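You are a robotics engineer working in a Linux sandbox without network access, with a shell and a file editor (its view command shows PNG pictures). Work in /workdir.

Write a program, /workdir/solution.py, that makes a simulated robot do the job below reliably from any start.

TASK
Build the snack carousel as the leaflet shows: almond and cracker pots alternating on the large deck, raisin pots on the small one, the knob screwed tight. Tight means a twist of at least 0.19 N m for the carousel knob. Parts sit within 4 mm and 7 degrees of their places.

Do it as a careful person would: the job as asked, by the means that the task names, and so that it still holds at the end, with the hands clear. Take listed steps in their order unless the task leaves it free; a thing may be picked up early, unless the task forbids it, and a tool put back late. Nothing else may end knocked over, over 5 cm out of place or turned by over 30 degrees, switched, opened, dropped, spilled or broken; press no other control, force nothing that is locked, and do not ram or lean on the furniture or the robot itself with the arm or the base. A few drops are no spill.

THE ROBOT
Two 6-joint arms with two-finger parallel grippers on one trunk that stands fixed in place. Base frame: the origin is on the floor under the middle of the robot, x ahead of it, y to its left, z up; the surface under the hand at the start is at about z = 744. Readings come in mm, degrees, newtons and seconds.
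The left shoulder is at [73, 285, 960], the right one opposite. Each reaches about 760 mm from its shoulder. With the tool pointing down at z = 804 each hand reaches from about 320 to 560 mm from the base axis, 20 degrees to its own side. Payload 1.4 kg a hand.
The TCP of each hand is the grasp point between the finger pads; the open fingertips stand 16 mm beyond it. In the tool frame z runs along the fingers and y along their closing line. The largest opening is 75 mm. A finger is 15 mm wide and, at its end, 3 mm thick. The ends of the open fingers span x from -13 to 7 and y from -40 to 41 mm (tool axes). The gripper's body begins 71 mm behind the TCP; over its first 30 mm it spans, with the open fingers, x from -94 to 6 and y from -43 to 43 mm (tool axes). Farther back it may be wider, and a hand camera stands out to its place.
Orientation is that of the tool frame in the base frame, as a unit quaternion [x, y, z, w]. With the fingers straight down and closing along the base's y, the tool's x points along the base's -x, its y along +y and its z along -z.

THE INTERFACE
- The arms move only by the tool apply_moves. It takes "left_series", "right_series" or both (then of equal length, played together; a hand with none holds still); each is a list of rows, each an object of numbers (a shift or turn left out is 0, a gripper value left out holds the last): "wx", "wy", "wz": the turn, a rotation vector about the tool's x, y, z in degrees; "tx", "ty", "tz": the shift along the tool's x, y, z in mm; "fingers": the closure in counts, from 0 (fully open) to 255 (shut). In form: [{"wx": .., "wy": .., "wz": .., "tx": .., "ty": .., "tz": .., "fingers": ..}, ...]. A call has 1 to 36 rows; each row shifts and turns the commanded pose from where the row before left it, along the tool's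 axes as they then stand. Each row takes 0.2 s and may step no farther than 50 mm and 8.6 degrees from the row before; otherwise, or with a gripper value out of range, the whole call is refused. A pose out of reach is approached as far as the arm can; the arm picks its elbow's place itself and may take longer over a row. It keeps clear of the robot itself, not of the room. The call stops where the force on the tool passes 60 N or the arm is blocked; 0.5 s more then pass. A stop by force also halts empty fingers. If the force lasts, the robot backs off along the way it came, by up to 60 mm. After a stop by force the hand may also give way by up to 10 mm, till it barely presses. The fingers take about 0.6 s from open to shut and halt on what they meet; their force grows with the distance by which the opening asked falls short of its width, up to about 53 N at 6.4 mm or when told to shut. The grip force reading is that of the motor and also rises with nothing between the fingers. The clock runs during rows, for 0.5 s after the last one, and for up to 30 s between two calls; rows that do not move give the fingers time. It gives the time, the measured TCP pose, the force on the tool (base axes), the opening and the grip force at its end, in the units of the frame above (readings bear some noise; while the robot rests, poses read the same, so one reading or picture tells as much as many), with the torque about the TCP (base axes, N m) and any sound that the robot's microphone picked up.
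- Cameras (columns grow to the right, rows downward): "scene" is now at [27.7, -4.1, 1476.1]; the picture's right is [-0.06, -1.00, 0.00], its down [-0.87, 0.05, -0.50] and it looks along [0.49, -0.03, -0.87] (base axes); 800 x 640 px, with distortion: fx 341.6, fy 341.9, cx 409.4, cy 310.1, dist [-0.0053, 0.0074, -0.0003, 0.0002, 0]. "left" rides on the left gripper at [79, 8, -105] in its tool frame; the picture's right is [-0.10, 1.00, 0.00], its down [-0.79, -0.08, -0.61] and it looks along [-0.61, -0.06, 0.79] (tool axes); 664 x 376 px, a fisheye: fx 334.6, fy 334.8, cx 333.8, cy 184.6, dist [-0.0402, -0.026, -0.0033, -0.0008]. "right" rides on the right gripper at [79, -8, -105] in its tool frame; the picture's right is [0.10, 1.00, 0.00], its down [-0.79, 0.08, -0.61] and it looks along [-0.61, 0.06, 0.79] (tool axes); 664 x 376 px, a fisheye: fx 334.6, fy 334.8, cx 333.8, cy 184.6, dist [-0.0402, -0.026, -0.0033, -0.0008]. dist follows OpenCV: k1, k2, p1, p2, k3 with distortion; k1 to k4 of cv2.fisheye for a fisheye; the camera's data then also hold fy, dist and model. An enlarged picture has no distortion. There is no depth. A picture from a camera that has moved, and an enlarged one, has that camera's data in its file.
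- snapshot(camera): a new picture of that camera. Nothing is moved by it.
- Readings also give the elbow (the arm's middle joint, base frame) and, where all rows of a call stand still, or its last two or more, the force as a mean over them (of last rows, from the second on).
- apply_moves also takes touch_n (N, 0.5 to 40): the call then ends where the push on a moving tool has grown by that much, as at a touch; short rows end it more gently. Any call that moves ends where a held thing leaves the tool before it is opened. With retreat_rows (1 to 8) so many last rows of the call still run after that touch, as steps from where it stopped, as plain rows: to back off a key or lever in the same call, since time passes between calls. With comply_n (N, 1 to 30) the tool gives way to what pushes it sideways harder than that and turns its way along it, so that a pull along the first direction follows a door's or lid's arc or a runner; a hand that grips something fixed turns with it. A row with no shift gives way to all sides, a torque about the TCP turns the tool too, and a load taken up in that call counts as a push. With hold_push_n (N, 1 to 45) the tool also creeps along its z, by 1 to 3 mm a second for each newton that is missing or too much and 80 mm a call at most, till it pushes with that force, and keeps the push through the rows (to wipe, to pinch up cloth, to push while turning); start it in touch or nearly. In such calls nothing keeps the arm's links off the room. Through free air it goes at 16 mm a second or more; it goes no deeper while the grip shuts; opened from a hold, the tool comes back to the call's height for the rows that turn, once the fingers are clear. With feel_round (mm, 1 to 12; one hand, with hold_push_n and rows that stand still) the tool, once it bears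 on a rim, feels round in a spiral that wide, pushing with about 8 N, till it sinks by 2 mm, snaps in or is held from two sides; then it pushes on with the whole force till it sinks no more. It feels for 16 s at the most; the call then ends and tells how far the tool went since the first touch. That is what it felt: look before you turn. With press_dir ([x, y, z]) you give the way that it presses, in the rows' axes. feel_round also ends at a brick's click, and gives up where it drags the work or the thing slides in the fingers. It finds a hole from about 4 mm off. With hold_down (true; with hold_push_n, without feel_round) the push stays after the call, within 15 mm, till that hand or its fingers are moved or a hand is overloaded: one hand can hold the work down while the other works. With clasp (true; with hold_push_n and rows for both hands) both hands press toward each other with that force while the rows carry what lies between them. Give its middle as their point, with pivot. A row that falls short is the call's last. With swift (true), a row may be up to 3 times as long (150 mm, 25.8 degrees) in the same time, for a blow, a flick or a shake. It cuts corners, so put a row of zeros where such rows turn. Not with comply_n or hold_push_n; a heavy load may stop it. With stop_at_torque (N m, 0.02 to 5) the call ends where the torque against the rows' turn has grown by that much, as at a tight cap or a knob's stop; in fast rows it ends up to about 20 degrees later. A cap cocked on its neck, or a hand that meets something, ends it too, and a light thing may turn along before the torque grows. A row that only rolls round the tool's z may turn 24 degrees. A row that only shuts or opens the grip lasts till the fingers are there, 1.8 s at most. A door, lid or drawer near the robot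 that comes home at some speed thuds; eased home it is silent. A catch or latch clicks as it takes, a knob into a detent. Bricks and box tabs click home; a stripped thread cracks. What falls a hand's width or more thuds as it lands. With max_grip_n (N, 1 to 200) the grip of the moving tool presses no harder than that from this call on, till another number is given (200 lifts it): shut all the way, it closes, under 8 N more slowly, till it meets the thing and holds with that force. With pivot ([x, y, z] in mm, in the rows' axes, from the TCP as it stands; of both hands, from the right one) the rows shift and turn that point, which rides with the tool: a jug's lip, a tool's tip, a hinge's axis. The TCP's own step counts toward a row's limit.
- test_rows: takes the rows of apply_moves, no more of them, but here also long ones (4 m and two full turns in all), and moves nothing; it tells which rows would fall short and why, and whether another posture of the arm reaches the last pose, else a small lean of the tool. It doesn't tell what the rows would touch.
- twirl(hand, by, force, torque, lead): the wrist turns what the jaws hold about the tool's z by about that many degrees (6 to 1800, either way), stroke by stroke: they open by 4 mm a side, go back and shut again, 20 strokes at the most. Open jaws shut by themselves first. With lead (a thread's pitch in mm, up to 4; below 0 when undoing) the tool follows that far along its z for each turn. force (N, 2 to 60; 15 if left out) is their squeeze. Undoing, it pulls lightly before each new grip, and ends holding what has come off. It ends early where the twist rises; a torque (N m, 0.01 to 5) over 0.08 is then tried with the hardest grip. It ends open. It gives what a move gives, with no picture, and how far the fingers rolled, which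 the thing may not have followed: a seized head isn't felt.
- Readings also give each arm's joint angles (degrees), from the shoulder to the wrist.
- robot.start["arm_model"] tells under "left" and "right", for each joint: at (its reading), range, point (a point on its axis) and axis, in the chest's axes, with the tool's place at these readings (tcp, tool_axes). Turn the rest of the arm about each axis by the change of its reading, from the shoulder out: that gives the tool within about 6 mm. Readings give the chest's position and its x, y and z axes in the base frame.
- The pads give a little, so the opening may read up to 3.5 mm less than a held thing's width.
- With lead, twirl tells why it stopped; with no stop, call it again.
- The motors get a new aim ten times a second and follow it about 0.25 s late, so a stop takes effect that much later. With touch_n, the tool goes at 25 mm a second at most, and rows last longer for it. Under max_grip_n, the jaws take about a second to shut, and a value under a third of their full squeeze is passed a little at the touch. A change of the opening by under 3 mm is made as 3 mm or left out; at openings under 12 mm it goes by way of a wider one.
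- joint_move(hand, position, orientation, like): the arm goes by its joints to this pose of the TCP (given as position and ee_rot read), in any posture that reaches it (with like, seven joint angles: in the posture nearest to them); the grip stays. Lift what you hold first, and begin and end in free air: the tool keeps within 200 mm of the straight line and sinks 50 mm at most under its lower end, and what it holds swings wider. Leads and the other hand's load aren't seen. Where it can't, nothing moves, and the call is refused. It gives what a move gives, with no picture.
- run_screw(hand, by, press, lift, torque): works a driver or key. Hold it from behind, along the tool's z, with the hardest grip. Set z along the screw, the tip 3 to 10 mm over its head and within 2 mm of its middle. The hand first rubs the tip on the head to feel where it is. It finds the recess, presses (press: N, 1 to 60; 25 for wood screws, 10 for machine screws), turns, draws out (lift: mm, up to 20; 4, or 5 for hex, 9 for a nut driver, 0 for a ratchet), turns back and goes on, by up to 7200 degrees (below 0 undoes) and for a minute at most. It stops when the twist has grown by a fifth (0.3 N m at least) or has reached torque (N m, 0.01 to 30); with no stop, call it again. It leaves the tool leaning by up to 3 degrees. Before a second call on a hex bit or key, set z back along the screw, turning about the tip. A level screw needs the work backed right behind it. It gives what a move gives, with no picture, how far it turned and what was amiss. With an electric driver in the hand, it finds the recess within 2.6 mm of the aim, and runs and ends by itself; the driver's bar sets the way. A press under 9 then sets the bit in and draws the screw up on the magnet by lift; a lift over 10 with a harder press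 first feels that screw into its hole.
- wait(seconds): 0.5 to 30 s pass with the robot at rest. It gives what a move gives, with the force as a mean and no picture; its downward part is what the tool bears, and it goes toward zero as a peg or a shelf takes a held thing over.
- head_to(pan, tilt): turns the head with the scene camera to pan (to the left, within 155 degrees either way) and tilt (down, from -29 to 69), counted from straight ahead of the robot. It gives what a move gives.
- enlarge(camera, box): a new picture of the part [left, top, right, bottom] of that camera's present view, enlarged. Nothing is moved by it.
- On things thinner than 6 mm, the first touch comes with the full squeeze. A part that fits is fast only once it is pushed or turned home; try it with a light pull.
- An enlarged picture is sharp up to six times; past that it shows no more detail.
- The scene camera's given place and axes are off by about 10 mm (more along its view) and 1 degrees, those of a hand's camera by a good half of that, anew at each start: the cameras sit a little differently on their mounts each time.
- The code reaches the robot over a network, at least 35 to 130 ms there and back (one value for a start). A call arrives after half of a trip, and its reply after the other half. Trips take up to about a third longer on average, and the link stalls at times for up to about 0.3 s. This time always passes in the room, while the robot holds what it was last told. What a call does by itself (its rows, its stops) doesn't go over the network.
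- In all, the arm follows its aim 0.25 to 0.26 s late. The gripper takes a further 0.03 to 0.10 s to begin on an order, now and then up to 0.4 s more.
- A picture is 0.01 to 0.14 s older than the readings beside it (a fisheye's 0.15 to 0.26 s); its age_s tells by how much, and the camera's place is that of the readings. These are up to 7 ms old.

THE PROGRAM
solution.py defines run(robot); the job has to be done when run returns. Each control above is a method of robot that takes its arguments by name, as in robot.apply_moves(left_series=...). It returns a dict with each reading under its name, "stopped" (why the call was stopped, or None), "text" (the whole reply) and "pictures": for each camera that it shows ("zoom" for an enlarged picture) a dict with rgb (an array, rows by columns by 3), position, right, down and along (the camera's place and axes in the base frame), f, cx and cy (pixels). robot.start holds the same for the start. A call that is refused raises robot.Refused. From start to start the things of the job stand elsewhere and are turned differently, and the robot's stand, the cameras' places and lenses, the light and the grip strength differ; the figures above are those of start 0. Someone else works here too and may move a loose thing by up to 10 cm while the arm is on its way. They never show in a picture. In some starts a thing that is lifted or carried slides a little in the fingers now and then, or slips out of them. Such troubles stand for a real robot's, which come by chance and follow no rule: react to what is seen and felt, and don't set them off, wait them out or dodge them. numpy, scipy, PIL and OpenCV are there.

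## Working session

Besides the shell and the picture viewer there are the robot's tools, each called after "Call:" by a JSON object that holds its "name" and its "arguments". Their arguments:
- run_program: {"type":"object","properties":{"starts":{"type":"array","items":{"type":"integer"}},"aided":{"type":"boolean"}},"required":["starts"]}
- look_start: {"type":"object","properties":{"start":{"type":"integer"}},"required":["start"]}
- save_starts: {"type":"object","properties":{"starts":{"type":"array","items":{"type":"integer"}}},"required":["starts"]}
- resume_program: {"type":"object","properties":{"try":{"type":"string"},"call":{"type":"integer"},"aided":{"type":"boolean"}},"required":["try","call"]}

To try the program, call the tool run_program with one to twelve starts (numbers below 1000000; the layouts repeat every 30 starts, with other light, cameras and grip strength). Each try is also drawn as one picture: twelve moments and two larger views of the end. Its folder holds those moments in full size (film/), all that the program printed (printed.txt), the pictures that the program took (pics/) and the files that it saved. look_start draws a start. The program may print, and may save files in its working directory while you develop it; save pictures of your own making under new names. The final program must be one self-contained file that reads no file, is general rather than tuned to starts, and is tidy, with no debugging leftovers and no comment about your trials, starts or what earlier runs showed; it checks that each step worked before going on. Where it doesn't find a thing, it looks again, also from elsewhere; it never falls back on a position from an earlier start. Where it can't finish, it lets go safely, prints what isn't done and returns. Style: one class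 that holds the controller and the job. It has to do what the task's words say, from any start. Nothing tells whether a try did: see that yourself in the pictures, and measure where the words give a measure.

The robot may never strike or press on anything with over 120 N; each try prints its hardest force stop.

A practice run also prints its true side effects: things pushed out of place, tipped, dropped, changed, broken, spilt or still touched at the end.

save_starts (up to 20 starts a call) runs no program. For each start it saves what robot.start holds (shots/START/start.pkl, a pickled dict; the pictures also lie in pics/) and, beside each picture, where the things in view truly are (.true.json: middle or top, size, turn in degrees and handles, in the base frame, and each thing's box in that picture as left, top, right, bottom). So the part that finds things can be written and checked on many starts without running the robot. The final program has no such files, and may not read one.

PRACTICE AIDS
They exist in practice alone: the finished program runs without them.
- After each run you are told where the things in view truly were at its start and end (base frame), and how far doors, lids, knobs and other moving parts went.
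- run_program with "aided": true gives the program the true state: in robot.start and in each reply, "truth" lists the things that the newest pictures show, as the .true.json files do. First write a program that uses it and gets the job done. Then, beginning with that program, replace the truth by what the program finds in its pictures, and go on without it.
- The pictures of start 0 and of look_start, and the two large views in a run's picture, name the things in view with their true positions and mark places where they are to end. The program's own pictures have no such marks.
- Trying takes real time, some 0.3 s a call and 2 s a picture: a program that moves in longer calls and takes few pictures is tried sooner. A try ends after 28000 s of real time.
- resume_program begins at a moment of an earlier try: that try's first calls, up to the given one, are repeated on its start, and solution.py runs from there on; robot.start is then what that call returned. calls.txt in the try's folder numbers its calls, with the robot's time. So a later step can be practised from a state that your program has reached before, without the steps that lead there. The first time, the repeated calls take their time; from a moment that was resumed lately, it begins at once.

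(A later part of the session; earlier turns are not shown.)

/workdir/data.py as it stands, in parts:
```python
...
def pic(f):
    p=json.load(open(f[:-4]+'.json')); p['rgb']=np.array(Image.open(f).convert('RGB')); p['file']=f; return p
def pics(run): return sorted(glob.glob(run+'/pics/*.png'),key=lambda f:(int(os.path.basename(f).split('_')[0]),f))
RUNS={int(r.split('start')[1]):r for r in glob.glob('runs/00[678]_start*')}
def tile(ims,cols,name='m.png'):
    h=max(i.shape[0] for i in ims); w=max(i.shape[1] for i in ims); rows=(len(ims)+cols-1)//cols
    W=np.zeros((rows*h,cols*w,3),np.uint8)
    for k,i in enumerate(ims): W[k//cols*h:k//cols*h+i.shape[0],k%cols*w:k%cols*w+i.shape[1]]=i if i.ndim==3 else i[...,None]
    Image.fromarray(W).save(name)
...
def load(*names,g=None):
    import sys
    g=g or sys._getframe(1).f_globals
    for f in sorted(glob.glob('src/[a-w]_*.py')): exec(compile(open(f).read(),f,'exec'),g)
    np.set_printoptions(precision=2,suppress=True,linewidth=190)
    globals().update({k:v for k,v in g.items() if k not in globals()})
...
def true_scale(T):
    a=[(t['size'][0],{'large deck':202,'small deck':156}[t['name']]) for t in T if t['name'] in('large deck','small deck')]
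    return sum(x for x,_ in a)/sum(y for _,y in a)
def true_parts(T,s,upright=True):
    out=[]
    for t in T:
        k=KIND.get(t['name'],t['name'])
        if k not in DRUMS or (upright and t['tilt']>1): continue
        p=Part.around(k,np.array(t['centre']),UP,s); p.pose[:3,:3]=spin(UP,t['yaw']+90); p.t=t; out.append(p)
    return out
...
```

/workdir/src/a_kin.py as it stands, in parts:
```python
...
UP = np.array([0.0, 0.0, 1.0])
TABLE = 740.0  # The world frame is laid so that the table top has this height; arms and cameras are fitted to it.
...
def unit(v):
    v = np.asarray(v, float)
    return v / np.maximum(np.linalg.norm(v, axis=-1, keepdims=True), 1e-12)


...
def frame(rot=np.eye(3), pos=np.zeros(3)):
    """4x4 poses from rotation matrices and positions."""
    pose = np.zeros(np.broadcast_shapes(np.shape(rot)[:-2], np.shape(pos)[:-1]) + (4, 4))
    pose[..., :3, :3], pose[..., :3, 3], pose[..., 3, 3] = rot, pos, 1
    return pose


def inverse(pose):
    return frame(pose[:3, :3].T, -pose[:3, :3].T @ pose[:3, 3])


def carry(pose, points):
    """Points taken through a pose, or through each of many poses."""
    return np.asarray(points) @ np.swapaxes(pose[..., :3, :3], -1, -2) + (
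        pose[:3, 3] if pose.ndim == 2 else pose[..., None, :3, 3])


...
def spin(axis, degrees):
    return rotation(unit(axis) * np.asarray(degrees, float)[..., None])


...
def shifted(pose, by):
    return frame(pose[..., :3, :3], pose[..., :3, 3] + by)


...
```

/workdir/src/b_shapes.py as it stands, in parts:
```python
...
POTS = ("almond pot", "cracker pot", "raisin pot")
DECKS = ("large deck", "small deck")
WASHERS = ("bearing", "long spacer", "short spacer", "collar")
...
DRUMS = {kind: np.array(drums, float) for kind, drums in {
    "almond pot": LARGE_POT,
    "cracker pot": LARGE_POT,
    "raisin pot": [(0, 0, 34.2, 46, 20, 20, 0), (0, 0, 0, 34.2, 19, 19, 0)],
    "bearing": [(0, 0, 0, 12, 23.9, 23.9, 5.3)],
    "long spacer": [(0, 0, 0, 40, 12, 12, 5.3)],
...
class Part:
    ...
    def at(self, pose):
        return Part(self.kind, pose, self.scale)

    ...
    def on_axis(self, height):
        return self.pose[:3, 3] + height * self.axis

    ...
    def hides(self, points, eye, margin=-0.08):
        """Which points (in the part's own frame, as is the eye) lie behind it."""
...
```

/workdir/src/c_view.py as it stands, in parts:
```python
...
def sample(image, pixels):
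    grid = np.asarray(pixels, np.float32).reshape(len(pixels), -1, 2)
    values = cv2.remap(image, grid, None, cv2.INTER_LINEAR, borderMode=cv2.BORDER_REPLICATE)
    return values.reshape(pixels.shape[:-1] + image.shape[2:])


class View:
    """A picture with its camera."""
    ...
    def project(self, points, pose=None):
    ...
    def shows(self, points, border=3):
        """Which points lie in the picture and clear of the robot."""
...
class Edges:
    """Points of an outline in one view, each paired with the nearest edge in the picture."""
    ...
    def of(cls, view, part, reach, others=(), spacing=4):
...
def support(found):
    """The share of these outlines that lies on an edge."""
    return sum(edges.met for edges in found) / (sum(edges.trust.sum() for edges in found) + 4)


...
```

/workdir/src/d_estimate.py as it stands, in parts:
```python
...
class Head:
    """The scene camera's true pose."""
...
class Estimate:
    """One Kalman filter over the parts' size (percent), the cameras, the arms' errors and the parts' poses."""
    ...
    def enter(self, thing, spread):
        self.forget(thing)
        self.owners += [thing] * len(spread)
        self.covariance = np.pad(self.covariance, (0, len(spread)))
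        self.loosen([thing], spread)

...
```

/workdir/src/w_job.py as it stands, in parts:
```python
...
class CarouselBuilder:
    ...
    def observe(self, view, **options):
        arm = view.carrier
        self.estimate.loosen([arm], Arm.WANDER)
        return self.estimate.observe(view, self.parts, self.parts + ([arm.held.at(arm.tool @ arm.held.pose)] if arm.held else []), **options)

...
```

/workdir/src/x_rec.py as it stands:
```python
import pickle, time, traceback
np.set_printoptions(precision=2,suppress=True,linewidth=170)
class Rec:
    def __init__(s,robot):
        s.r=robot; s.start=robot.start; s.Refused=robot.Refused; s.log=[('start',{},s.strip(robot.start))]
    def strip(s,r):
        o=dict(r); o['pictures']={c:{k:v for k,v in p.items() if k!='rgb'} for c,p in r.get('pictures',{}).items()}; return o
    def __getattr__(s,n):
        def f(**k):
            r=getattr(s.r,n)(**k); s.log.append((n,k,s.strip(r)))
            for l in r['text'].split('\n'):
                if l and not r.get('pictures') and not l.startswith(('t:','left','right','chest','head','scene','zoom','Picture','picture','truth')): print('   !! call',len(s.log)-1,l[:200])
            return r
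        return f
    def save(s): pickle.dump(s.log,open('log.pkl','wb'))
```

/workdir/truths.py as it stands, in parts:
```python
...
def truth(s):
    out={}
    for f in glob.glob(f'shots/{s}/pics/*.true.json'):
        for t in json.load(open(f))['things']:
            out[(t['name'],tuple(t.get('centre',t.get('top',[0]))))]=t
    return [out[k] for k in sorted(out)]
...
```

View /workdir/m.png

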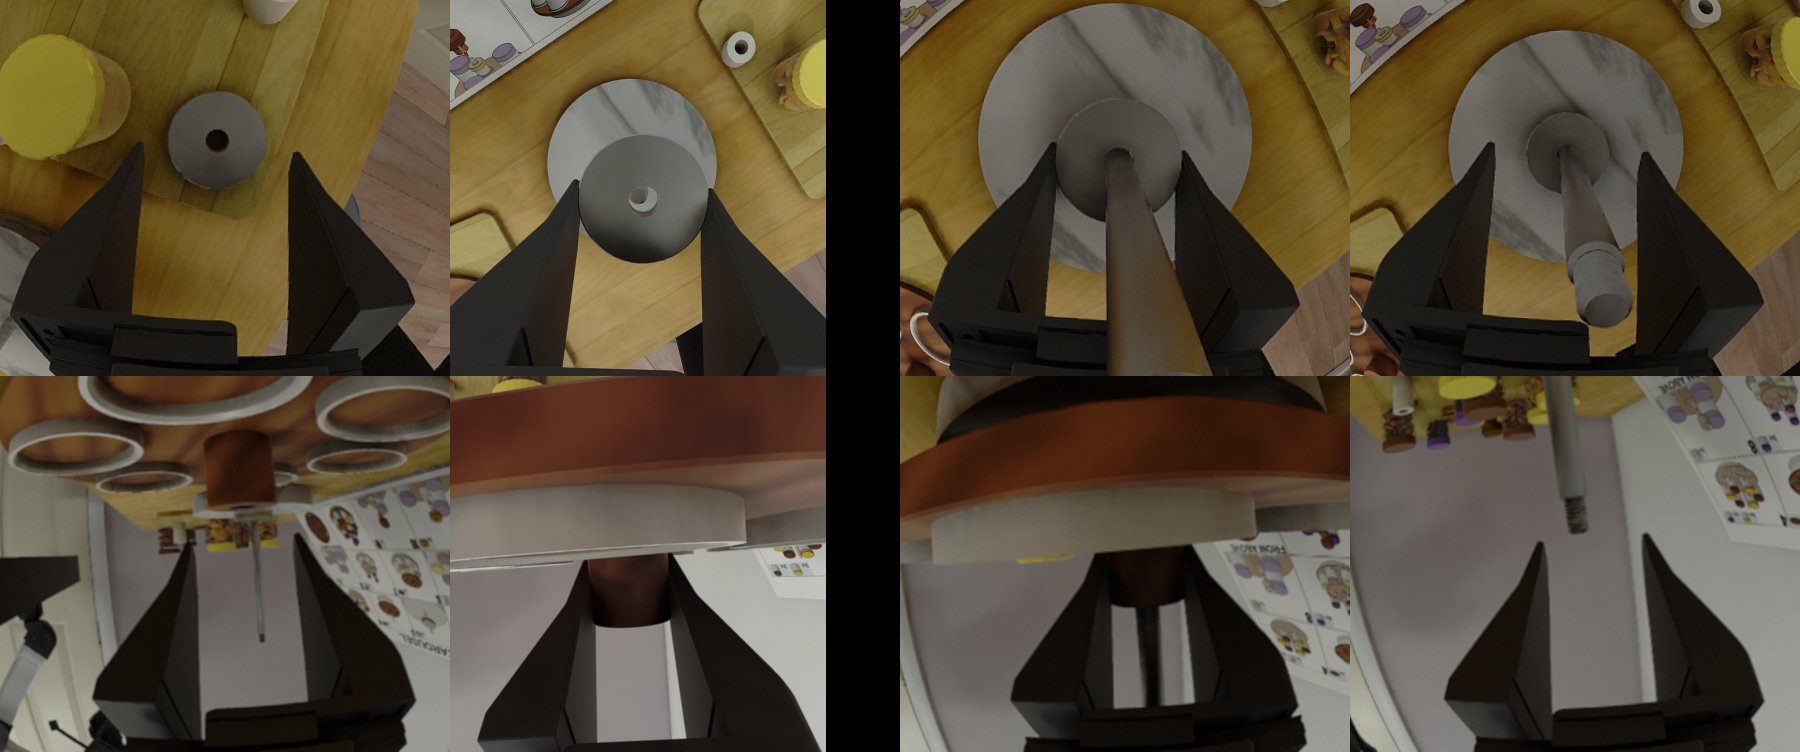

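```bash
cd /workdir
cat > cols.py <<'E'
from data import *; load()
OUT={}
for s in sorted(RUNS):
    T=truth(s); sc=true_scale(T); P=true_parts(T,sc); zt=[p for p in P if p.kind=='large deck'][0].pose[2,3]-9*sc
    for p in P: p.pose=shifted(p.pose,(TABLE-zt)*UP)
    F=pics(RUNS[s]); V=[View(pic(f)) for f in F[4:8]]; head=Head(shifted(V[0].pose,(TABLE-zt)*UP)); E=Estimate(sc); E.enter(E,[.3]); E.enter(head,Head.SPREAD)
    for p in P: E.enter(p,[.4,.4,.4,0,0,1])
    for v in V: v.carrier=head
    Q=[p for p in P if p.kind not in DECKS]; ok=[E.observe(V[i],Q,P,search=True) for i in(1,0)]
    for v in V: v.pose=head.pose
    for p in P:
        if p.kind in DECKS: p.pose=max([p.at(p.pose@frame(spin(UP,a))) for a in (0,30,60,90)],key=lambda p:support([Edges.of(V[3],p,10)])).pose
    ok+=[E.observe(V[i],P,P,search=True) for i in(2,3)]
    for v in V: v.pose=head.pose
    C={}
    def add(k,pts,p=None):
        for v in V:
            m=v.shows(pts)
            for o in P:
                if o is not p: m&=~o.hides(carry(inverse(o.pose),pts),carry(inverse(o.pose),v.eye),1)
            if m.any(): C.setdefault(k,[]).extend(sample(cv2.blur(v.rgb,(2,2)),v.project(pts[m])[None])[0])
    a=np.linspace(0,6.28,40); ring=lambda r,z,c=(0,0):np.stack([c[0]+r*np.cos(a),c[1]+r*np.sin(a),0*a+z],1)*sc
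    for p in P:
        d=DRUMS[p.kind]; e=unit((head.pose[:3,3]-p.middle)*[1,1,0]); front=lambda r,z0,z1:np.array([p.on_axis(z*sc)+r*sc*(spin(UP,t)@e) for z in np.linspace(z0,z1,8) for t in np.linspace(-45,45,10)])
        if p.kind in POTS: add(p.kind+' top',carry(p.pose,ring(12,d[0,3])),p); add(p.kind+' side',front(d[0,4],d[0,2]+3,d[0,3]-3),p); add(p.kind+' in',front(d[0,4],8,d[0,2]-16),p)
        elif p.kind=='large deck':
            for q in d[2:]: add('white',carry(p.pose,ring(27,13.8,q[:2])),p)
        elif p.kind=='knob': add('knob top',carry(p.pose,ring(9,40)),p)
        elif p.kind in WASHERS: add(p.kind.split()[-1]+' top',carry(p.pose,ring((d[0,4]+5.3)/2,d[0,3])),p)
        if p.kind=='long spacer': add('spacer side',front(12,10,35),p)
        if p.kind in POTS and p.pose[2,3]>TABLE+5: add('board',carry(p.pose,ring(45,0)))
    add('table',np.array([(x,y,TABLE) for x in(690,720) for y in np.linspace(-450,-300,20)]))
    OUT[s]=dict(head=head.pose,dz=TABLE-zt,C={k:np.array(v) for k,v in C.items()}); print(s,ok,end=' ') if not all(ok) else 0
pickle.dump(OUT,open('cols.pkl','wb'))
E
python3 cols.py; cat > t.py <<'E'
from data import *; load()
O=pickle.load(open('cols.pkl','rb')); K=['white','table','board']+[p+' '+w for p in POTS for w in('top','side','in')]+['knob top','collar top','bearing top','spacer top','spacer side']
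im=np.zeros((len(K)*30+20,len(O)*40+130,3),np.uint8)
for i,k in enumerate(K):
    cv2.putText(im,k,(2,i*30+20),0,.42,(255,255,255)); R=[]
    for j,(s,o) in enumerate(O.items()):
        cv2.putText(im,str(s),(135+j*40,len(K)*30+14),0,.42,(255,255,255))
        if k in o['C']:
            c=np.median(o['C'][k],0); w=np.median(o['C']['white'],0); c=c if k=='white' else c/w*200; im[i*30:i*30+30,130+j*40:170+j*40]=c.clip(0,255); R.append([np.log(c.mean()/200),(c[0]-c[1])/c.sum(),(c[1]-c[2])/c.sum()])
    print('%-18s'%k,np.median(R,0),np.std(R,0),np.min(R,0),np.max(R,0))
tile([im],1)
E
python3 t.py
```

```text
white              [-0.21  0.02  0.03] [0.1  0.02 0.02] [-0.45 -0.   -0.  ] [0.03 0.06 0.06]
table              [-0.49  0.07  0.1 ] [0.11 0.03 0.04] [-0.76  0.02  0.04] [-0.26  0.12  0.19]
board              [-0.61  0.06  0.17] [0.15 0.02 0.04] [-0.91  0.03  0.11] [-0.32  0.11  0.26]
almond pot top     [-1.07  0.19  0.13] [0.16 0.04 0.05] [-1.41  0.1   0.06] [-0.75  0.3   0.24]
almond pot side    [-1.27  0.26  0.17] [0.19 0.05 0.06] [-1.7   0.15  0.08] [-0.99  0.36  0.33]
almond pot in      [-1.11  0.17  0.16] [0.17 0.04 0.04] [-1.52  0.08  0.09] [-0.86  0.27  0.26]
cracker pot top    [-0.32  0.03  0.27] [0.15 0.02 0.05] [-0.65 -0.01  0.21] [-0.04  0.08  0.39]
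cracker pot side   [-0.51  0.04  0.31] [0.16 0.03 0.06] [-0.85  0.    0.24] [-0.19  0.11  0.45]
cracker pot in     [-0.94  0.13  0.23] [0.15 0.04 0.05] [-1.2   0.07  0.15] [-0.62  0.26  0.35]
raisin pot top     [-0.59  0.09 -0.2 ] [0.14 0.02 0.03] [-0.79  0.06 -0.27] [-0.31  0.14 -0.14]
raisin pot side    [-0.77  0.12 -0.21] [0.15 0.02 0.03] [-1.07  0.1  -0.27] [-0.48  0.18 -0.14]
raisin pot in      [-1.4   0.12  0.11] [0.18 0.02 0.03] [-1.85  0.08  0.05] [-1.07  0.18  0.16]
knob top           [-0.88  0.14  0.16] [0.15 0.06 0.06] [-1.18 -0.01 -0.02] [-0.63  0.21  0.28]
collar top         [-0.92  0.11  0.33] [0.18 0.04 0.06] [-1.29  0.05  0.21] [-0.66  0.19  0.45]
bearing top        [-0.5 -0.  -0. ] [0.13 0.01 0.01] [-0.72 -0.01 -0.02] [-0.26  0.02  0.02]
spacer top         [-0.04 -0.   -0.  ] [0.13 0.01 0.01] [-0.29 -0.01 -0.02] [0.25 0.01 0.01]
spacer side        [-0.3   0.01  0.02] [0.2  0.01 0.01] [-0.71 -0.   -0.01] [0.05 0.02 0.03]
```

View /workdir/m.png

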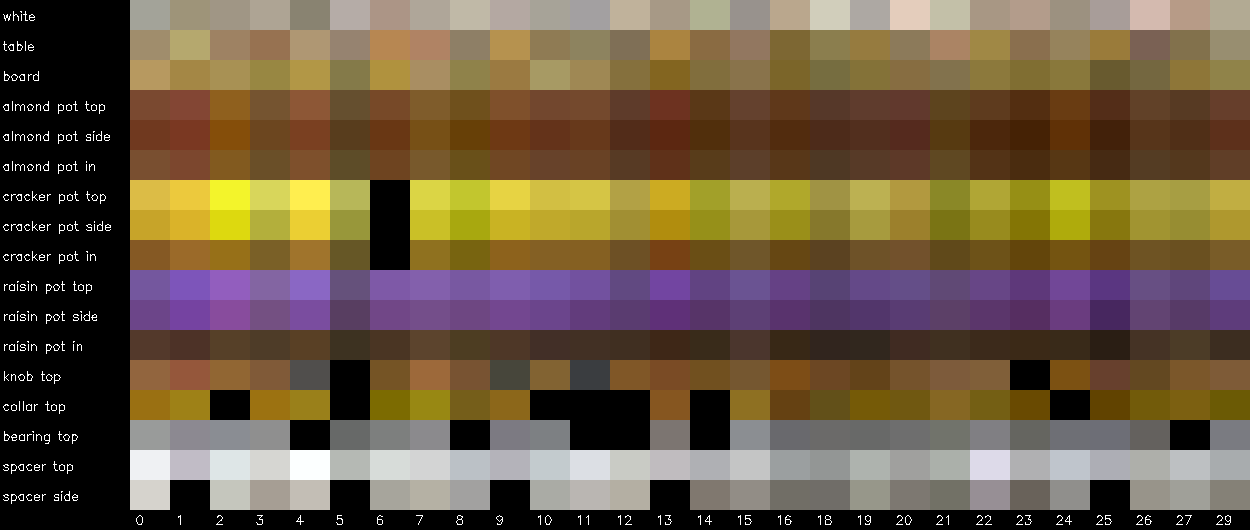

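```bash
cd /workdir && ls && wc -l src/*.py && cat src/a_kin.py src/b_shapes.py
```

```text
armfit.py
ba.py
cols.pkl
cols.py
data.py
ekftest.py
fingerfit.py
fitall.py
fits.pkl
fits2.pkl
fits3.pkl
m.png
m2.png
mock.py
mont.py
mounts.pkl
pics
plot.py
runs
shots
solution.py
src
start0
stats.py
t.py
truths.py
  265 src/a_kin.py
  196 src/b_shapes.py
  226 src/c_view.py
  128 src/d_estimate.py
  162 src/e_plan.py
  245 src/w_job.py
   15 src/x1.py
   21 src/x2.py
   26 src/x3.py
   32 src/x4.py
   18 src/x5.py
   72 src/x6.py
    2 src/x_19.py
   33 src/x_common.py
   15 src/x_rec.py
   24 src/x_view.py
 1480 total
import copy
import itertools
from functools import cached_property

import cv2
import numpy as np
from scipy import ndimage, optimize
from scipy.spatial.distance import cdist
from scipy.spatial.transform import Rotation

UP = np.array([0.0, 0.0, 1.0])
TABLE = 740.0  # The world frame is laid so that the table top has this height; arms and cameras are fitted to it.

# ---------------------------------------------------------------- geometry


def unit(v):
    v = np.asarray(v, float)
    return v / np.maximum(np.linalg.norm(v, axis=-1, keepdims=True), 1e-12)


def norm(v):
    return np.linalg.norm(v, axis=-1)


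def frame(rot=np.eye(3), pos=np.zeros(3)):
    """4x4 poses from rotation matrices and positions."""
    pose = np.zeros(np.broadcast_shapes(np.shape(rot)[:-2], np.shape(pos)[:-1]) + (4, 4))
    pose[..., :3, :3], pose[..., :3, 3], pose[..., 3, 3] = rot, pos, 1
    return pose


def inverse(pose):
    return frame(pose[:3, :3].T, -pose[:3, :3].T @ pose[:3, 3])


def carry(pose, points):
    """Points taken through a pose, or through each of many poses."""
    return np.asarray(points) @ np.swapaxes(pose[..., :3, :3], -1, -2) + (
        pose[:3, 3] if pose.ndim == 2 else pose[..., None, :3, 3])


def rotation(turn):
    """Rotation matrices from rotation vectors in degrees."""
    return Rotation.from_rotvec(np.radians(turn).reshape(-1, 3)).as_matrix().reshape(np.shape(turn) + (3,))


def spin(axis, degrees):
    return rotation(unit(axis) * np.asarray(degrees, float)[..., None])


def turn_of(rot):
    """Rotation vector in degrees."""
    return np.degrees(Rotation.from_matrix(rot).as_rotvec())


def turn_about(point, rot):
    return frame(rot, point - rot @ point)


def shifted(pose, by):
    return frame(pose[..., :3, :3], pose[..., :3, 3] + by)


def nudge(about, values):
    """The motion that turns about a point by a rotation vector (degrees) and then shifts."""
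    return shifted(turn_about(about, rotation(values[3:6])), values[:3])


def difference(pose, other):
    """Shift and turn that lead from the other pose to this one."""
    return np.concatenate([pose[..., :3, 3] - other[:3, 3], turn_of(pose[..., :3, :3] @ other[:3, :3].T)], -1)


def angle_between(a, b):
    return np.degrees(np.arccos(np.clip(np.sum(unit(a) * unit(b), -1), -1, 1)))


def aligning(a, b):
    """The shortest rotation that takes direction a to direction b."""
    axis = np.cross(unit(a), unit(b))
    if norm(axis) < 1e-9:
        return np.eye(3) if np.dot(a, b) > 0 else spin(across(a)[0], 180)
    return spin(axis, angle_between(a, b))


def across(axis):
    """Two unit vectors square to the axis and to each other."""
    first = unit(np.cross([0, 1.0, 0] if abs(axis[1]) < 0.9 else [0, 0, 1.0], axis))
    return first, np.cross(axis, first)


def blend(a, b, share):
    turn = Rotation.from_matrix(a[:3, :3].T @ b[:3, :3]).as_rotvec()
    return frame(a[:3, :3] @ Rotation.from_rotvec(turn * share).as_matrix(),
                 a[:3, 3] + share * (b[:3, 3] - a[:3, 3]))


def line_of_poses(a, b, step, step_degrees):
    count = max(norm(b[:3, 3] - a[:3, 3]) / step,
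                norm(turn_of(a[:3, :3].T @ b[:3, :3])) / step_degrees)
    count = max(1, int(np.ceil(count - 1e-6)))
    return [blend(a, b, (i + 1) / count) for i in range(count)]


# -------------------------------------------------------------------- arms


class Kinematics:
    """Closed-form kinematics of one arm. Joints: yaw, shoulder, elbow, wrist pitch, wrist yaw, roll."""

    def __init__(self, side, model, chest):
        point, axis = np.array(model["point"]) + chest, np.array(model["axis"])
        self.sign = 1.0 if side == "right" else -1.0
        self.limits = np.delete(np.array(model["range"]), 2, axis=0)
        self.base = np.append(point[0, :2], point[1, 2])
        self.shoulder = norm(point[1] - self.base)
        self.upper = norm(point[3] - point[1])
        self.fore = norm(point[4] - point[3])
        self.bend = np.radians(model["at"][3] - angle_between(point[3] - point[1], point[4] - point[3]))
        wrist = point[5] + axis[5] * np.dot(point[6] - point[5], axis[5])
        self.link = norm(wrist - point[4])
        self.wrist_in_tool = np.array(model["tool_axes"]) @ (wrist - chest - model["tcp"])

    def solve(self, poses):
        """Joint angles for many poses, and how far the elbow is from being stretched (degrees)."""
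        rot, z = poses[:, :3, :3], poses[:, :3, 2]
        wrist = poses[:, :3, 3] + rot @ self.wrist_in_tool
        yaw = np.arctan2(wrist[:, 1] - self.base[1], wrist[:, 0] - self.base[0])
        out = np.stack([np.cos(yaw), np.sin(yaw), 0 * yaw], 1)
        side = np.cross(UP, out)
        sideways = np.sum(z * side, 1)
        link = unit(z - sideways[:, None] * side)
        pitch = np.arctan2(np.sum(link * out, 1), link[:, 2]) % (2 * np.pi)
        knuckle = wrist - self.link * link - self.base
        ahead, high = np.sum(knuckle * out, 1) - self.shoulder, knuckle[:, 2]
        cosine = (ahead ** 2 + high ** 2 - self.upper ** 2 - self.fore ** 2) / (2 * self.upper * self.fore)
        fold = np.arccos(np.clip(cosine, -1, 0.94))
        lift = np.arctan2(ahead, high) - np.arctan2(self.fore * np.sin(fold), self.upper + self.fore * np.cos(fold))
        rest_x = np.cross(side, link)
        roll = np.arctan2(np.sum(np.cross(rest_x, rot[:, :, 0]) * z, 1), np.sum(rest_x * rot[:, :, 0], 1))
        joints = np.stack([self.sign * yaw, lift, fold + self.bend, pitch - lift - fold - self.bend,
                           np.pi / 2 - self.sign * np.arcsin(np.clip(sideways, -1, 1)), self.sign * roll], 1)
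        return np.degrees(joints), np.degrees(fold) - 200 * np.maximum(cosine - 0.94, 0)

    def chain(self, joints):
        """Tool poses for many joint angles, and the places of shoulder, elbow, knuckle and wrist."""
        yaw, lift, fold, pitch, swing, roll = np.radians(joints).T[..., None]
        out = np.hstack([np.cos(yaw), self.sign * np.sin(yaw), 0 * yaw])
        side = np.cross(UP, out)

        def ray(angle):
            return np.sin(angle) * out + np.cos(angle) * UP

        link = ray(lift + fold + pitch)
        steps = [self.shoulder * out, self.upper * ray(lift), self.fore * ray(lift + fold - self.bend), self.link * link]
        places = self.base + np.cumsum(np.stack(steps, 1), 1)
        z = np.sin(swing) * link + self.sign * np.cos(swing) * side
        rest_x = np.cross(side, link)
        x = np.cos(roll) * rest_x + self.sign * np.sin(roll) * np.cross(z, rest_x)
        rot = np.stack([x, np.cross(z, x), z], 2)
        return frame(rot, places[:, 3] - rot @ self.wrist_in_tool), places

    def torques(self, joints, load):
        """What the weight of the links and of a load (kg) puts on the four middle joints, in N m."""
        poses, places = self.chain(joints)
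        shoulder, elbow, knuckle, wrist = places.transpose(1, 0, 2)
        x, _, z, tip = poses[:, :3].transpose(2, 0, 1)
        side = unit(np.cross(UP, shoulder - self.base))
        masses = [(1.3, (shoulder + elbow) / 2), (1.0, (elbow + knuckle) / 2), (0.4, 0.3 * knuckle + 0.7 * wrist),
                  (1.1, wrist + 64 * z + 6 * x), (load, tip)]
        levers = np.stack([sum(mass * (place - places[:, i]) for mass, place in masses[i:]) for i in range(4)], 1)
        axes = np.stack([side, side, side, self.sign * unit(np.cross(side, z))], 1)
        return np.sum(np.cross(levers, -0.00981 * UP) * axes, 2)


class Arm:
    """What one arm reads and was told, with a model of how far it truly is from that.

    The model's values: shift and turn of the arm's base, joint offsets, sag per torque, play of the
    first joint, and shift and turn of the camera on its mount."""

    TYPICAL = np.r_[0, 0, 0, 0, -0.9, 0, 0, 0, 0.7, 0, 0, 0, 0.06, -0.1, 0.97, 1.35, -0.12, np.zeros(6)]
    SPREAD = np.r_[[15] * 3, [0.7] * 3, [1] * 3, [2.5] * 3, 0.1, 0.15, 0.4, 0.5, 0.06, [0.7] * 3, [0.2] * 3]
    WANDER = np.r_[np.zeros(6), [0.04] * 3, [0.08] * 3, np.zeros(11)]

    def __init__(self, side, start):
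        self.side = side
        self.kinematics = Kinematics(side, start["arm_model"][side], np.array(start["chest position"]))
        self.errors = self.TYPICAL.copy()
        self.angles, self.slack = None, 0.0
        self.held = None
        self.read(start)
        self.command = self.reading
        self.mount = inverse(self.reading) @ View(start["pictures"][side]).pose

    def read(self, reply):
        self.reading = frame(Rotation.from_quat(reply[self.side + "_ee_rot"]).as_matrix(), reply[self.side + "_position"])
        self.width = reply[self.side + "_width"]
        self.torque = np.array(reply[self.side + "_wrist_torque"])
        self.force = np.array(reply[self.side + "_ft_force"])
        angles = np.delete(reply[self.side + "_joint angles"], 2)
        # The angles come rounded; the tool's pose gives the finer digits.
        poses = self.kinematics.chain(angles + 0.1 * np.eye(7, 6, -1))[0]
        weights = np.array([1, 1, 1, 0.6, 0.6, 0.6])
        slopes = difference(poses[1:], poses[0]) / 0.1 * weights
        angles += np.linalg.solve(slopes @ slopes.T + 3 * np.eye(6), slopes @ (difference(self.reading, poses[0]) * weights))
        if self.angles is not None:
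            self.slack = np.clip(self.slack + (angles[0] - self.angles[0]) / 0.11, -1, 1)
        self.angles = angles

    def adjust(self, change):
        self.errors = self.errors + change

    def deviation(self, joints, errors, slack):
        """How far the true joint angles lie from the read ones."""
        sag = errors[..., 12:16] * self.kinematics.torques(joints, self.held.mass if self.held else 0)
        return errors[..., 6:12] + np.column_stack([errors[..., 16] * slack + 0 * sag[:, 0], sag, 0 * sag[:, 0]])

    def cameras(self, angles, slack, errors):
        """True poses of the hand's camera at these readings, for many values of the model."""
        joints = angles + errors[:, 6:12]
        tools = self.kinematics.chain(angles + self.deviation(joints, errors, slack))[0]
        bases = shifted(turn_about(self.kinematics.base, rotation(errors[:, 3:6])), errors[:, :3])
        return bases @ tools @ frame(rotation(errors[:, 20:]) @ self.mount[:3, :3], self.mount[:3, 3] + errors[:, 17:20])

    def camera(self, view):
        """The true pose of the camera for a view, and its slopes by the model's values."""
        poses = self.cameras(view.angles, view.slack, self.errors + 0.01 * np.eye(24, 23, -1))
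        return poses[0], difference(poses[1:], poses[0]).T / 0.01

    @property
    def base(self):
        return nudge(self.kinematics.base, self.errors[:6])

    @property
    def lens(self):
        """The camera's true pose in the tool frame."""
        return nudge(self.mount[:3, 3], self.errors[17:]) @ self.mount

    @property
    def joints(self):
        return self.angles + self.deviation(self.angles[None] + self.errors[6:12], self.errors, self.slack)[0]

    @property
    def tool(self):
        return self.chain(self.joints[None])[0][0]

    def chain(self, joints):
        poses, places = self.kinematics.chain(joints)
        return self.base @ poses, carry(self.base, places)

    def solve(self, poses):
        """True joint angles for true tool poses, and the room left to the nearest limit (degrees)."""
        joints, fold = self.kinematics.solve(inverse(self.base) @ poses)
        low, high = self.kinematics.limits.T
        offsets = self.errors[6:12]
        room = np.minimum(joints - low - np.maximum(offsets, 0), high + np.minimum(offsets, 0) - joints).min(1)
        return joints, np.minimum(room - 2, (fold - 22) / 2)

    def commands(self, joints):
        """The poses to ask for so that the arm truly gets these joint angles."""
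        return self.kinematics.chain(joints - self.deviation(joints, self.errors, self.slack))[0]


# ------------------------------------------------------------------- parts
# Every part is a set of drums (x, y, bottom, top, radius below, radius above, bore), in mm at scale 1.

POTS = ("almond pot", "cracker pot", "raisin pot")
DECKS = ("large deck", "small deck")
WASHERS = ("bearing", "long spacer", "short spacer", "collar")


def ring_of(count, distance, drum):
    angles = 2 * np.pi * np.arange(count) / count
    return [(distance * np.cos(a), distance * np.sin(a), *drum) for a in angles]


LARGE_POT = [(0, 0, 48, 60, 24, 24, 0), (0, 0, 0, 48, 23.2, 23.2, 0)]
DRUMS = {kind: np.array(drums, float) for kind, drums in {
    "almond pot": LARGE_POT,
    "cracker pot": LARGE_POT,
    "raisin pot": [(0, 0, 34.2, 46, 20, 20, 0), (0, 0, 0, 34.2, 19, 19, 0)],
    "bearing": [(0, 0, 0, 12, 23.9, 23.9, 5.3)],
    "long spacer": [(0, 0, 0, 40, 12, 12, 5.3)],
    "short spacer": [(0, 0, 0, 18, 12, 12, 5.3)],
    "collar": [(0, 0, 0, 9.4, 14.3, 14.3, 5.35)],
    "knob": [(0, 0, 19.5, 34, 19, 19, 0), (0, 0, 34, 40, 19, 13, 0), (0, 0, 14, 19.5, 12.5, 19, 0),
             (0, 0, 0, 14, 11, 11, 4.3)],
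    "large deck": [(0, 0, 0, 7.4, 101, 101, 5.35), (0, 0, 7.9, 38, 15, 15, 5.35),
                   *ring_of(6, 70, (7.8, 13.8, 28.55, 28.55, 25.45))],
    "small deck": [(0, 0, 0, 7.4, 78, 78, 5.35), (0, 0, 7.9, 34, 15, 15, 5.35),
                   *ring_of(3, 50, (7.8, 13.8, 24.55, 24.55, 21.45))],
    "foot": [(0, 0, 0, 20, 75, 75, 0), (0, 0, 20, 172, 5, 5, 0), (0, 0, 172, 184, 4, 4, 0)],
}.items()}
MASSES = {"large deck": 0.22, "small deck": 0.13, "almond pot": 0.07, "cracker pot": 0.07, "raisin pot": 0.04,
          "bearing": 0.08, "knob": 0.04}
TOP, BOTTOM, BORE_TOP, BORE_BOTTOM, FLANK = range(5)


class Part:
    """A part at a pose; its origin is the middle of its underside, its z the axis."""

    def __init__(self, kind, pose, scale):
        self.kind, self.pose, self.scale = kind, pose, scale

    @classmethod
    def around(cls, kind, middle, axis, scale):
        part = cls(kind, frame(aligning(UP, axis), middle), scale)
        return part.at(shifted(part.pose, -part.axis * part.height / 2))

    def at(self, pose):
        return Part(self.kind, pose, self.scale)

    def adjust(self, change):
        self.pose = nudge(self.middle, change) @ self.pose

    @property
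    def mass(self):
        return MASSES.get(self.kind, 0.01) * self.scale ** 3

    @property
    def drums(self):
        return DRUMS[self.kind] * self.scale

    @property
    def height(self):
        return self.drums[:, 3].max()

    @property
    def radius(self):
        return self.drums[0, 4]

    @property
    def girth(self):
        """Its width where it is gripped."""
        return 2 * self.drums[int(self.kind in DECKS), 4]

    @property
    def axis(self):
        return self.pose[:3, 2]

    @property
    def middle(self):
        return self.on_axis(self.height / 2)

    @property
    def top(self):
        return self.on_axis(self.height)

    @property
    def tilt(self):
        return angle_between(self.axis, UP)

    @property
    def lowest(self):
        """Height of the lowest point."""
        drums, upright = self.drums, self.axis[2]
        return self.pose[2, 3] + (drums[:, 2:4] * upright - drums[:, 4:6] * np.sqrt(max(0, 1 - upright ** 2))).min()

    def on_axis(self, height):
        return self.pose[:3, 3] + height * self.axis

    def distance(self, points):
        """Signed distance of points from the part's surface."""
        local = carry(inverse(self.pose), points)[..., None, :]
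        drums = self.drums
        radial = norm(local[..., :2] - drums[:, :2]) - drums[:, 4:6].mean(1)
        axial = np.maximum(drums[:, 2] - local[..., 2], local[..., 2] - drums[:, 3])
        outside = np.hypot(np.maximum(radial, 0), np.maximum(axial, 0))
        return (outside + np.minimum(np.maximum(radial, axial), 0)).min(-1)

    def hides(self, points, eye, margin=-0.08):
        """Which points (in the part's own frame, as is the eye) lie behind it."""
        x, y, z0, z1, r0, r1, bore = self.drums.T
        way = eye - points
        rise = np.where(np.abs(way[:, 2:]) < 1e-6, 1e-6, way[:, 2:])
        ends = np.stack([(z0 - margin - points[:, 2:]) / rise, (z1 + margin - points[:, 2:]) / rise])
        first, last = np.maximum(ends.min(0), 0), np.minimum(ends.max(0), 1)
        px, py, dx, dy = points[:, :1] - x, points[:, 1:2] - y, way[:, :1], way[:, 1:2]
        nearest = np.clip(-(px * dx + py * dy) / (dx * dx + dy * dy + 1e-9), first, last)
        t = np.stack([first, last, nearest])
        radial = np.hypot(px + t * dx, py + t * dy)
        wall = r0 + (r1 - r0) * (points[:, 2:] + t * rise - z0) / (z1 - z0) + margin
        return ((first < last) & (radial < wall).any(0) & (radial[:2].max(0) > bore - margin)).any(1)

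    def outline(self, eye, spacing):
        """Visible edge points and their tangents in the part's own frame, each with (drum, edge, is a crease)."""
        eye = carry(inverse(self.pose), eye)
        points, tangents, tags = [], [], []
        for index, (x, y, z0, z1, r0, r1, bore) in enumerate(self.drums):
            bearing = np.arctan2(eye[1] - y, eye[0] - x)
            grazing = (r0 + (r1 - r0) * (eye[2] - z0) / (z1 - z0)) / max(np.hypot(eye[0] - x, eye[1] - y), 1e-6)
            for edge, z, r in ((TOP, z1, r1), (BOTTOM, z0, r0), (BORE_TOP, z1, bore), (BORE_BOTTOM, z0, bore)):
                face_seen = eye[2] > z if edge in (TOP, BORE_TOP) else eye[2] < z
                if r == 0 or (edge >= BORE_TOP and not face_seen and bore < z1 - z0):
                    continue
                count = int(np.clip(2 * np.pi * r / spacing, 14, 120))
                a = 2 * np.pi * np.arange(count) / count
                out = np.stack([np.cos(a), np.sin(a), 0 * a], 1)
                wall_seen = np.cos(a - bearing) > grazing
                points.append([x, y, z] + r * out)
                tangents.append(out[:, [1, 0, 2]] * [-1, 1, 0])
                tags.append(np.stack([0 * a + index, 0 * a + edge, (wall_seen != (edge >= BORE_TOP)) == face_seen], 1))
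            if abs(grazing) < 0.97:
                count = max(2, int((z1 - z0) * np.hypot(*unit(eye)[:2]) / spacing))
                for a in bearing + np.arccos(grazing) * np.array([-1, 1]):
                    out = np.array([np.cos(a), np.sin(a), 0])
                    along = (r1 - r0) * out + (z1 - z0) * UP
                    points.append([x, y, z0] + r0 * out + ((np.arange(count) + 0.5) / count)[:, None] * along)
                    tangents.append(np.tile(unit(along), (count, 1)))
                    tags.append(np.tile([index, FLANK, 0], (count, 1)))
        points, tangents, tags = np.vstack(points), np.vstack(tangents), np.vstack(tags).astype(int)
        seen = ~self.hides(points, eye)
        return points[seen], tangents[seen], tags[seen]


# -------------------------------------------------------------------- hand
# In the tool frame, with y counted outward from a finger's inner face.

FINGER_OUTLINE = np.array([(-47.6, 2.1, -32.2), (-17.1, 0, 1.35), (-4.2, -0.07, 15.38), (5.93, 0, 15.5),
                           (6.57, 2.6, 15.92), (6.45, 7.06, -8.6), (6.8, 7.6, -12.32), (6.8, 21.76, -46.22)])
# Rows of balls that fill a finger: z, radius, first x, last x, count.
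FINGER_ROWS = [(14.5, 1.5, -3.5, 4.5, 3), (9, 2, -8, 4, 3), (2, 2.6, -14, 3.5, 4), (-7, 3.6, -21, 2.5, 4),
               (-18, 5.3, -31, 0.7, 4), (-31, 8, -41, -2, 4), (-46, 11, -56, -5, 4), (-67, 12.5, -78, -6, 5)]
FINGER_BALLS = np.array([(x, r, z, r) for z, r, first, last, count in FINGER_ROWS
                         for x in np.linspace(first, last, count)])
BODY_BALLS = np.array([*((x, y, -82, 11) for x in (-83, -63, -44, -24, -5) for y in (-32, -16, 0, 16, 32)),
                       (-44, 0, -118, 36), (-78, 0, -105, 18), *((x, 0, -120, 7) for x in range(0, 71, 12)),
                       (86, 0, -113, 16)], float)
# Balls along the links: shares of shoulder, elbow, knuckle and wrist in their places, and their radii.
LINK_SHARES = np.array([(0.5, 0.5, 0, 0), (0.25, 0.75, 0, 0), *((0, 1 - s, s, 0) for s in np.arange(7) / 6),
                        (0, 0, 0.5, 0.5), (0, 0, 0, 1)])
LINK_RADII = np.array([40, 45, 60, 55, 50, 45, 42, 42, 45, 48, 48])


def hand_balls(arm, opening):
    """Balls (x, y, z, radius) that fill the hand and its camera."""
    finger = FINGER_BALLS + [0, opening / 2, 0, 0]
    body = BODY_BALLS.copy()
    body[:, 1] += arm.mount[1, 3] * np.clip(body[:, 0] / arm.mount[0, 3], 0, 1)
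    return np.vstack([finger, finger * [1, -1, 1, 1], body])


def arm_balls(arm, joints, balls):
    """Middles and radii of balls that fill the arm, led by the given ones that ride on the tool."""
    poses, places = arm.chain(joints)
    return np.concatenate([carry(poses, balls[:, :3]), LINK_SHARES @ places], 1), np.r_[balls[:, 3], LINK_RADII]


def finger_edges(opening):
    """Points along both fingers' outlines, as the hand's camera sees them, and their tangents."""
    points, tangents = [], []
    for a, b in zip(FINGER_OUTLINE, FINGER_OUTLINE[1:]):
        count = max(2, int(norm(b - a) / 3))
        points += [a + (b - a) * (i + 0.5) / count + [0, opening / 2, 0] for i in range(count)]
        tangents += [unit(b - a)] * count
    points, tangents = np.array(points), np.array(tangents)
    return np.vstack([points, points * [1, -1, 1]]), np.vstack([tangents, tangents * [-1, 1, -1]])
```

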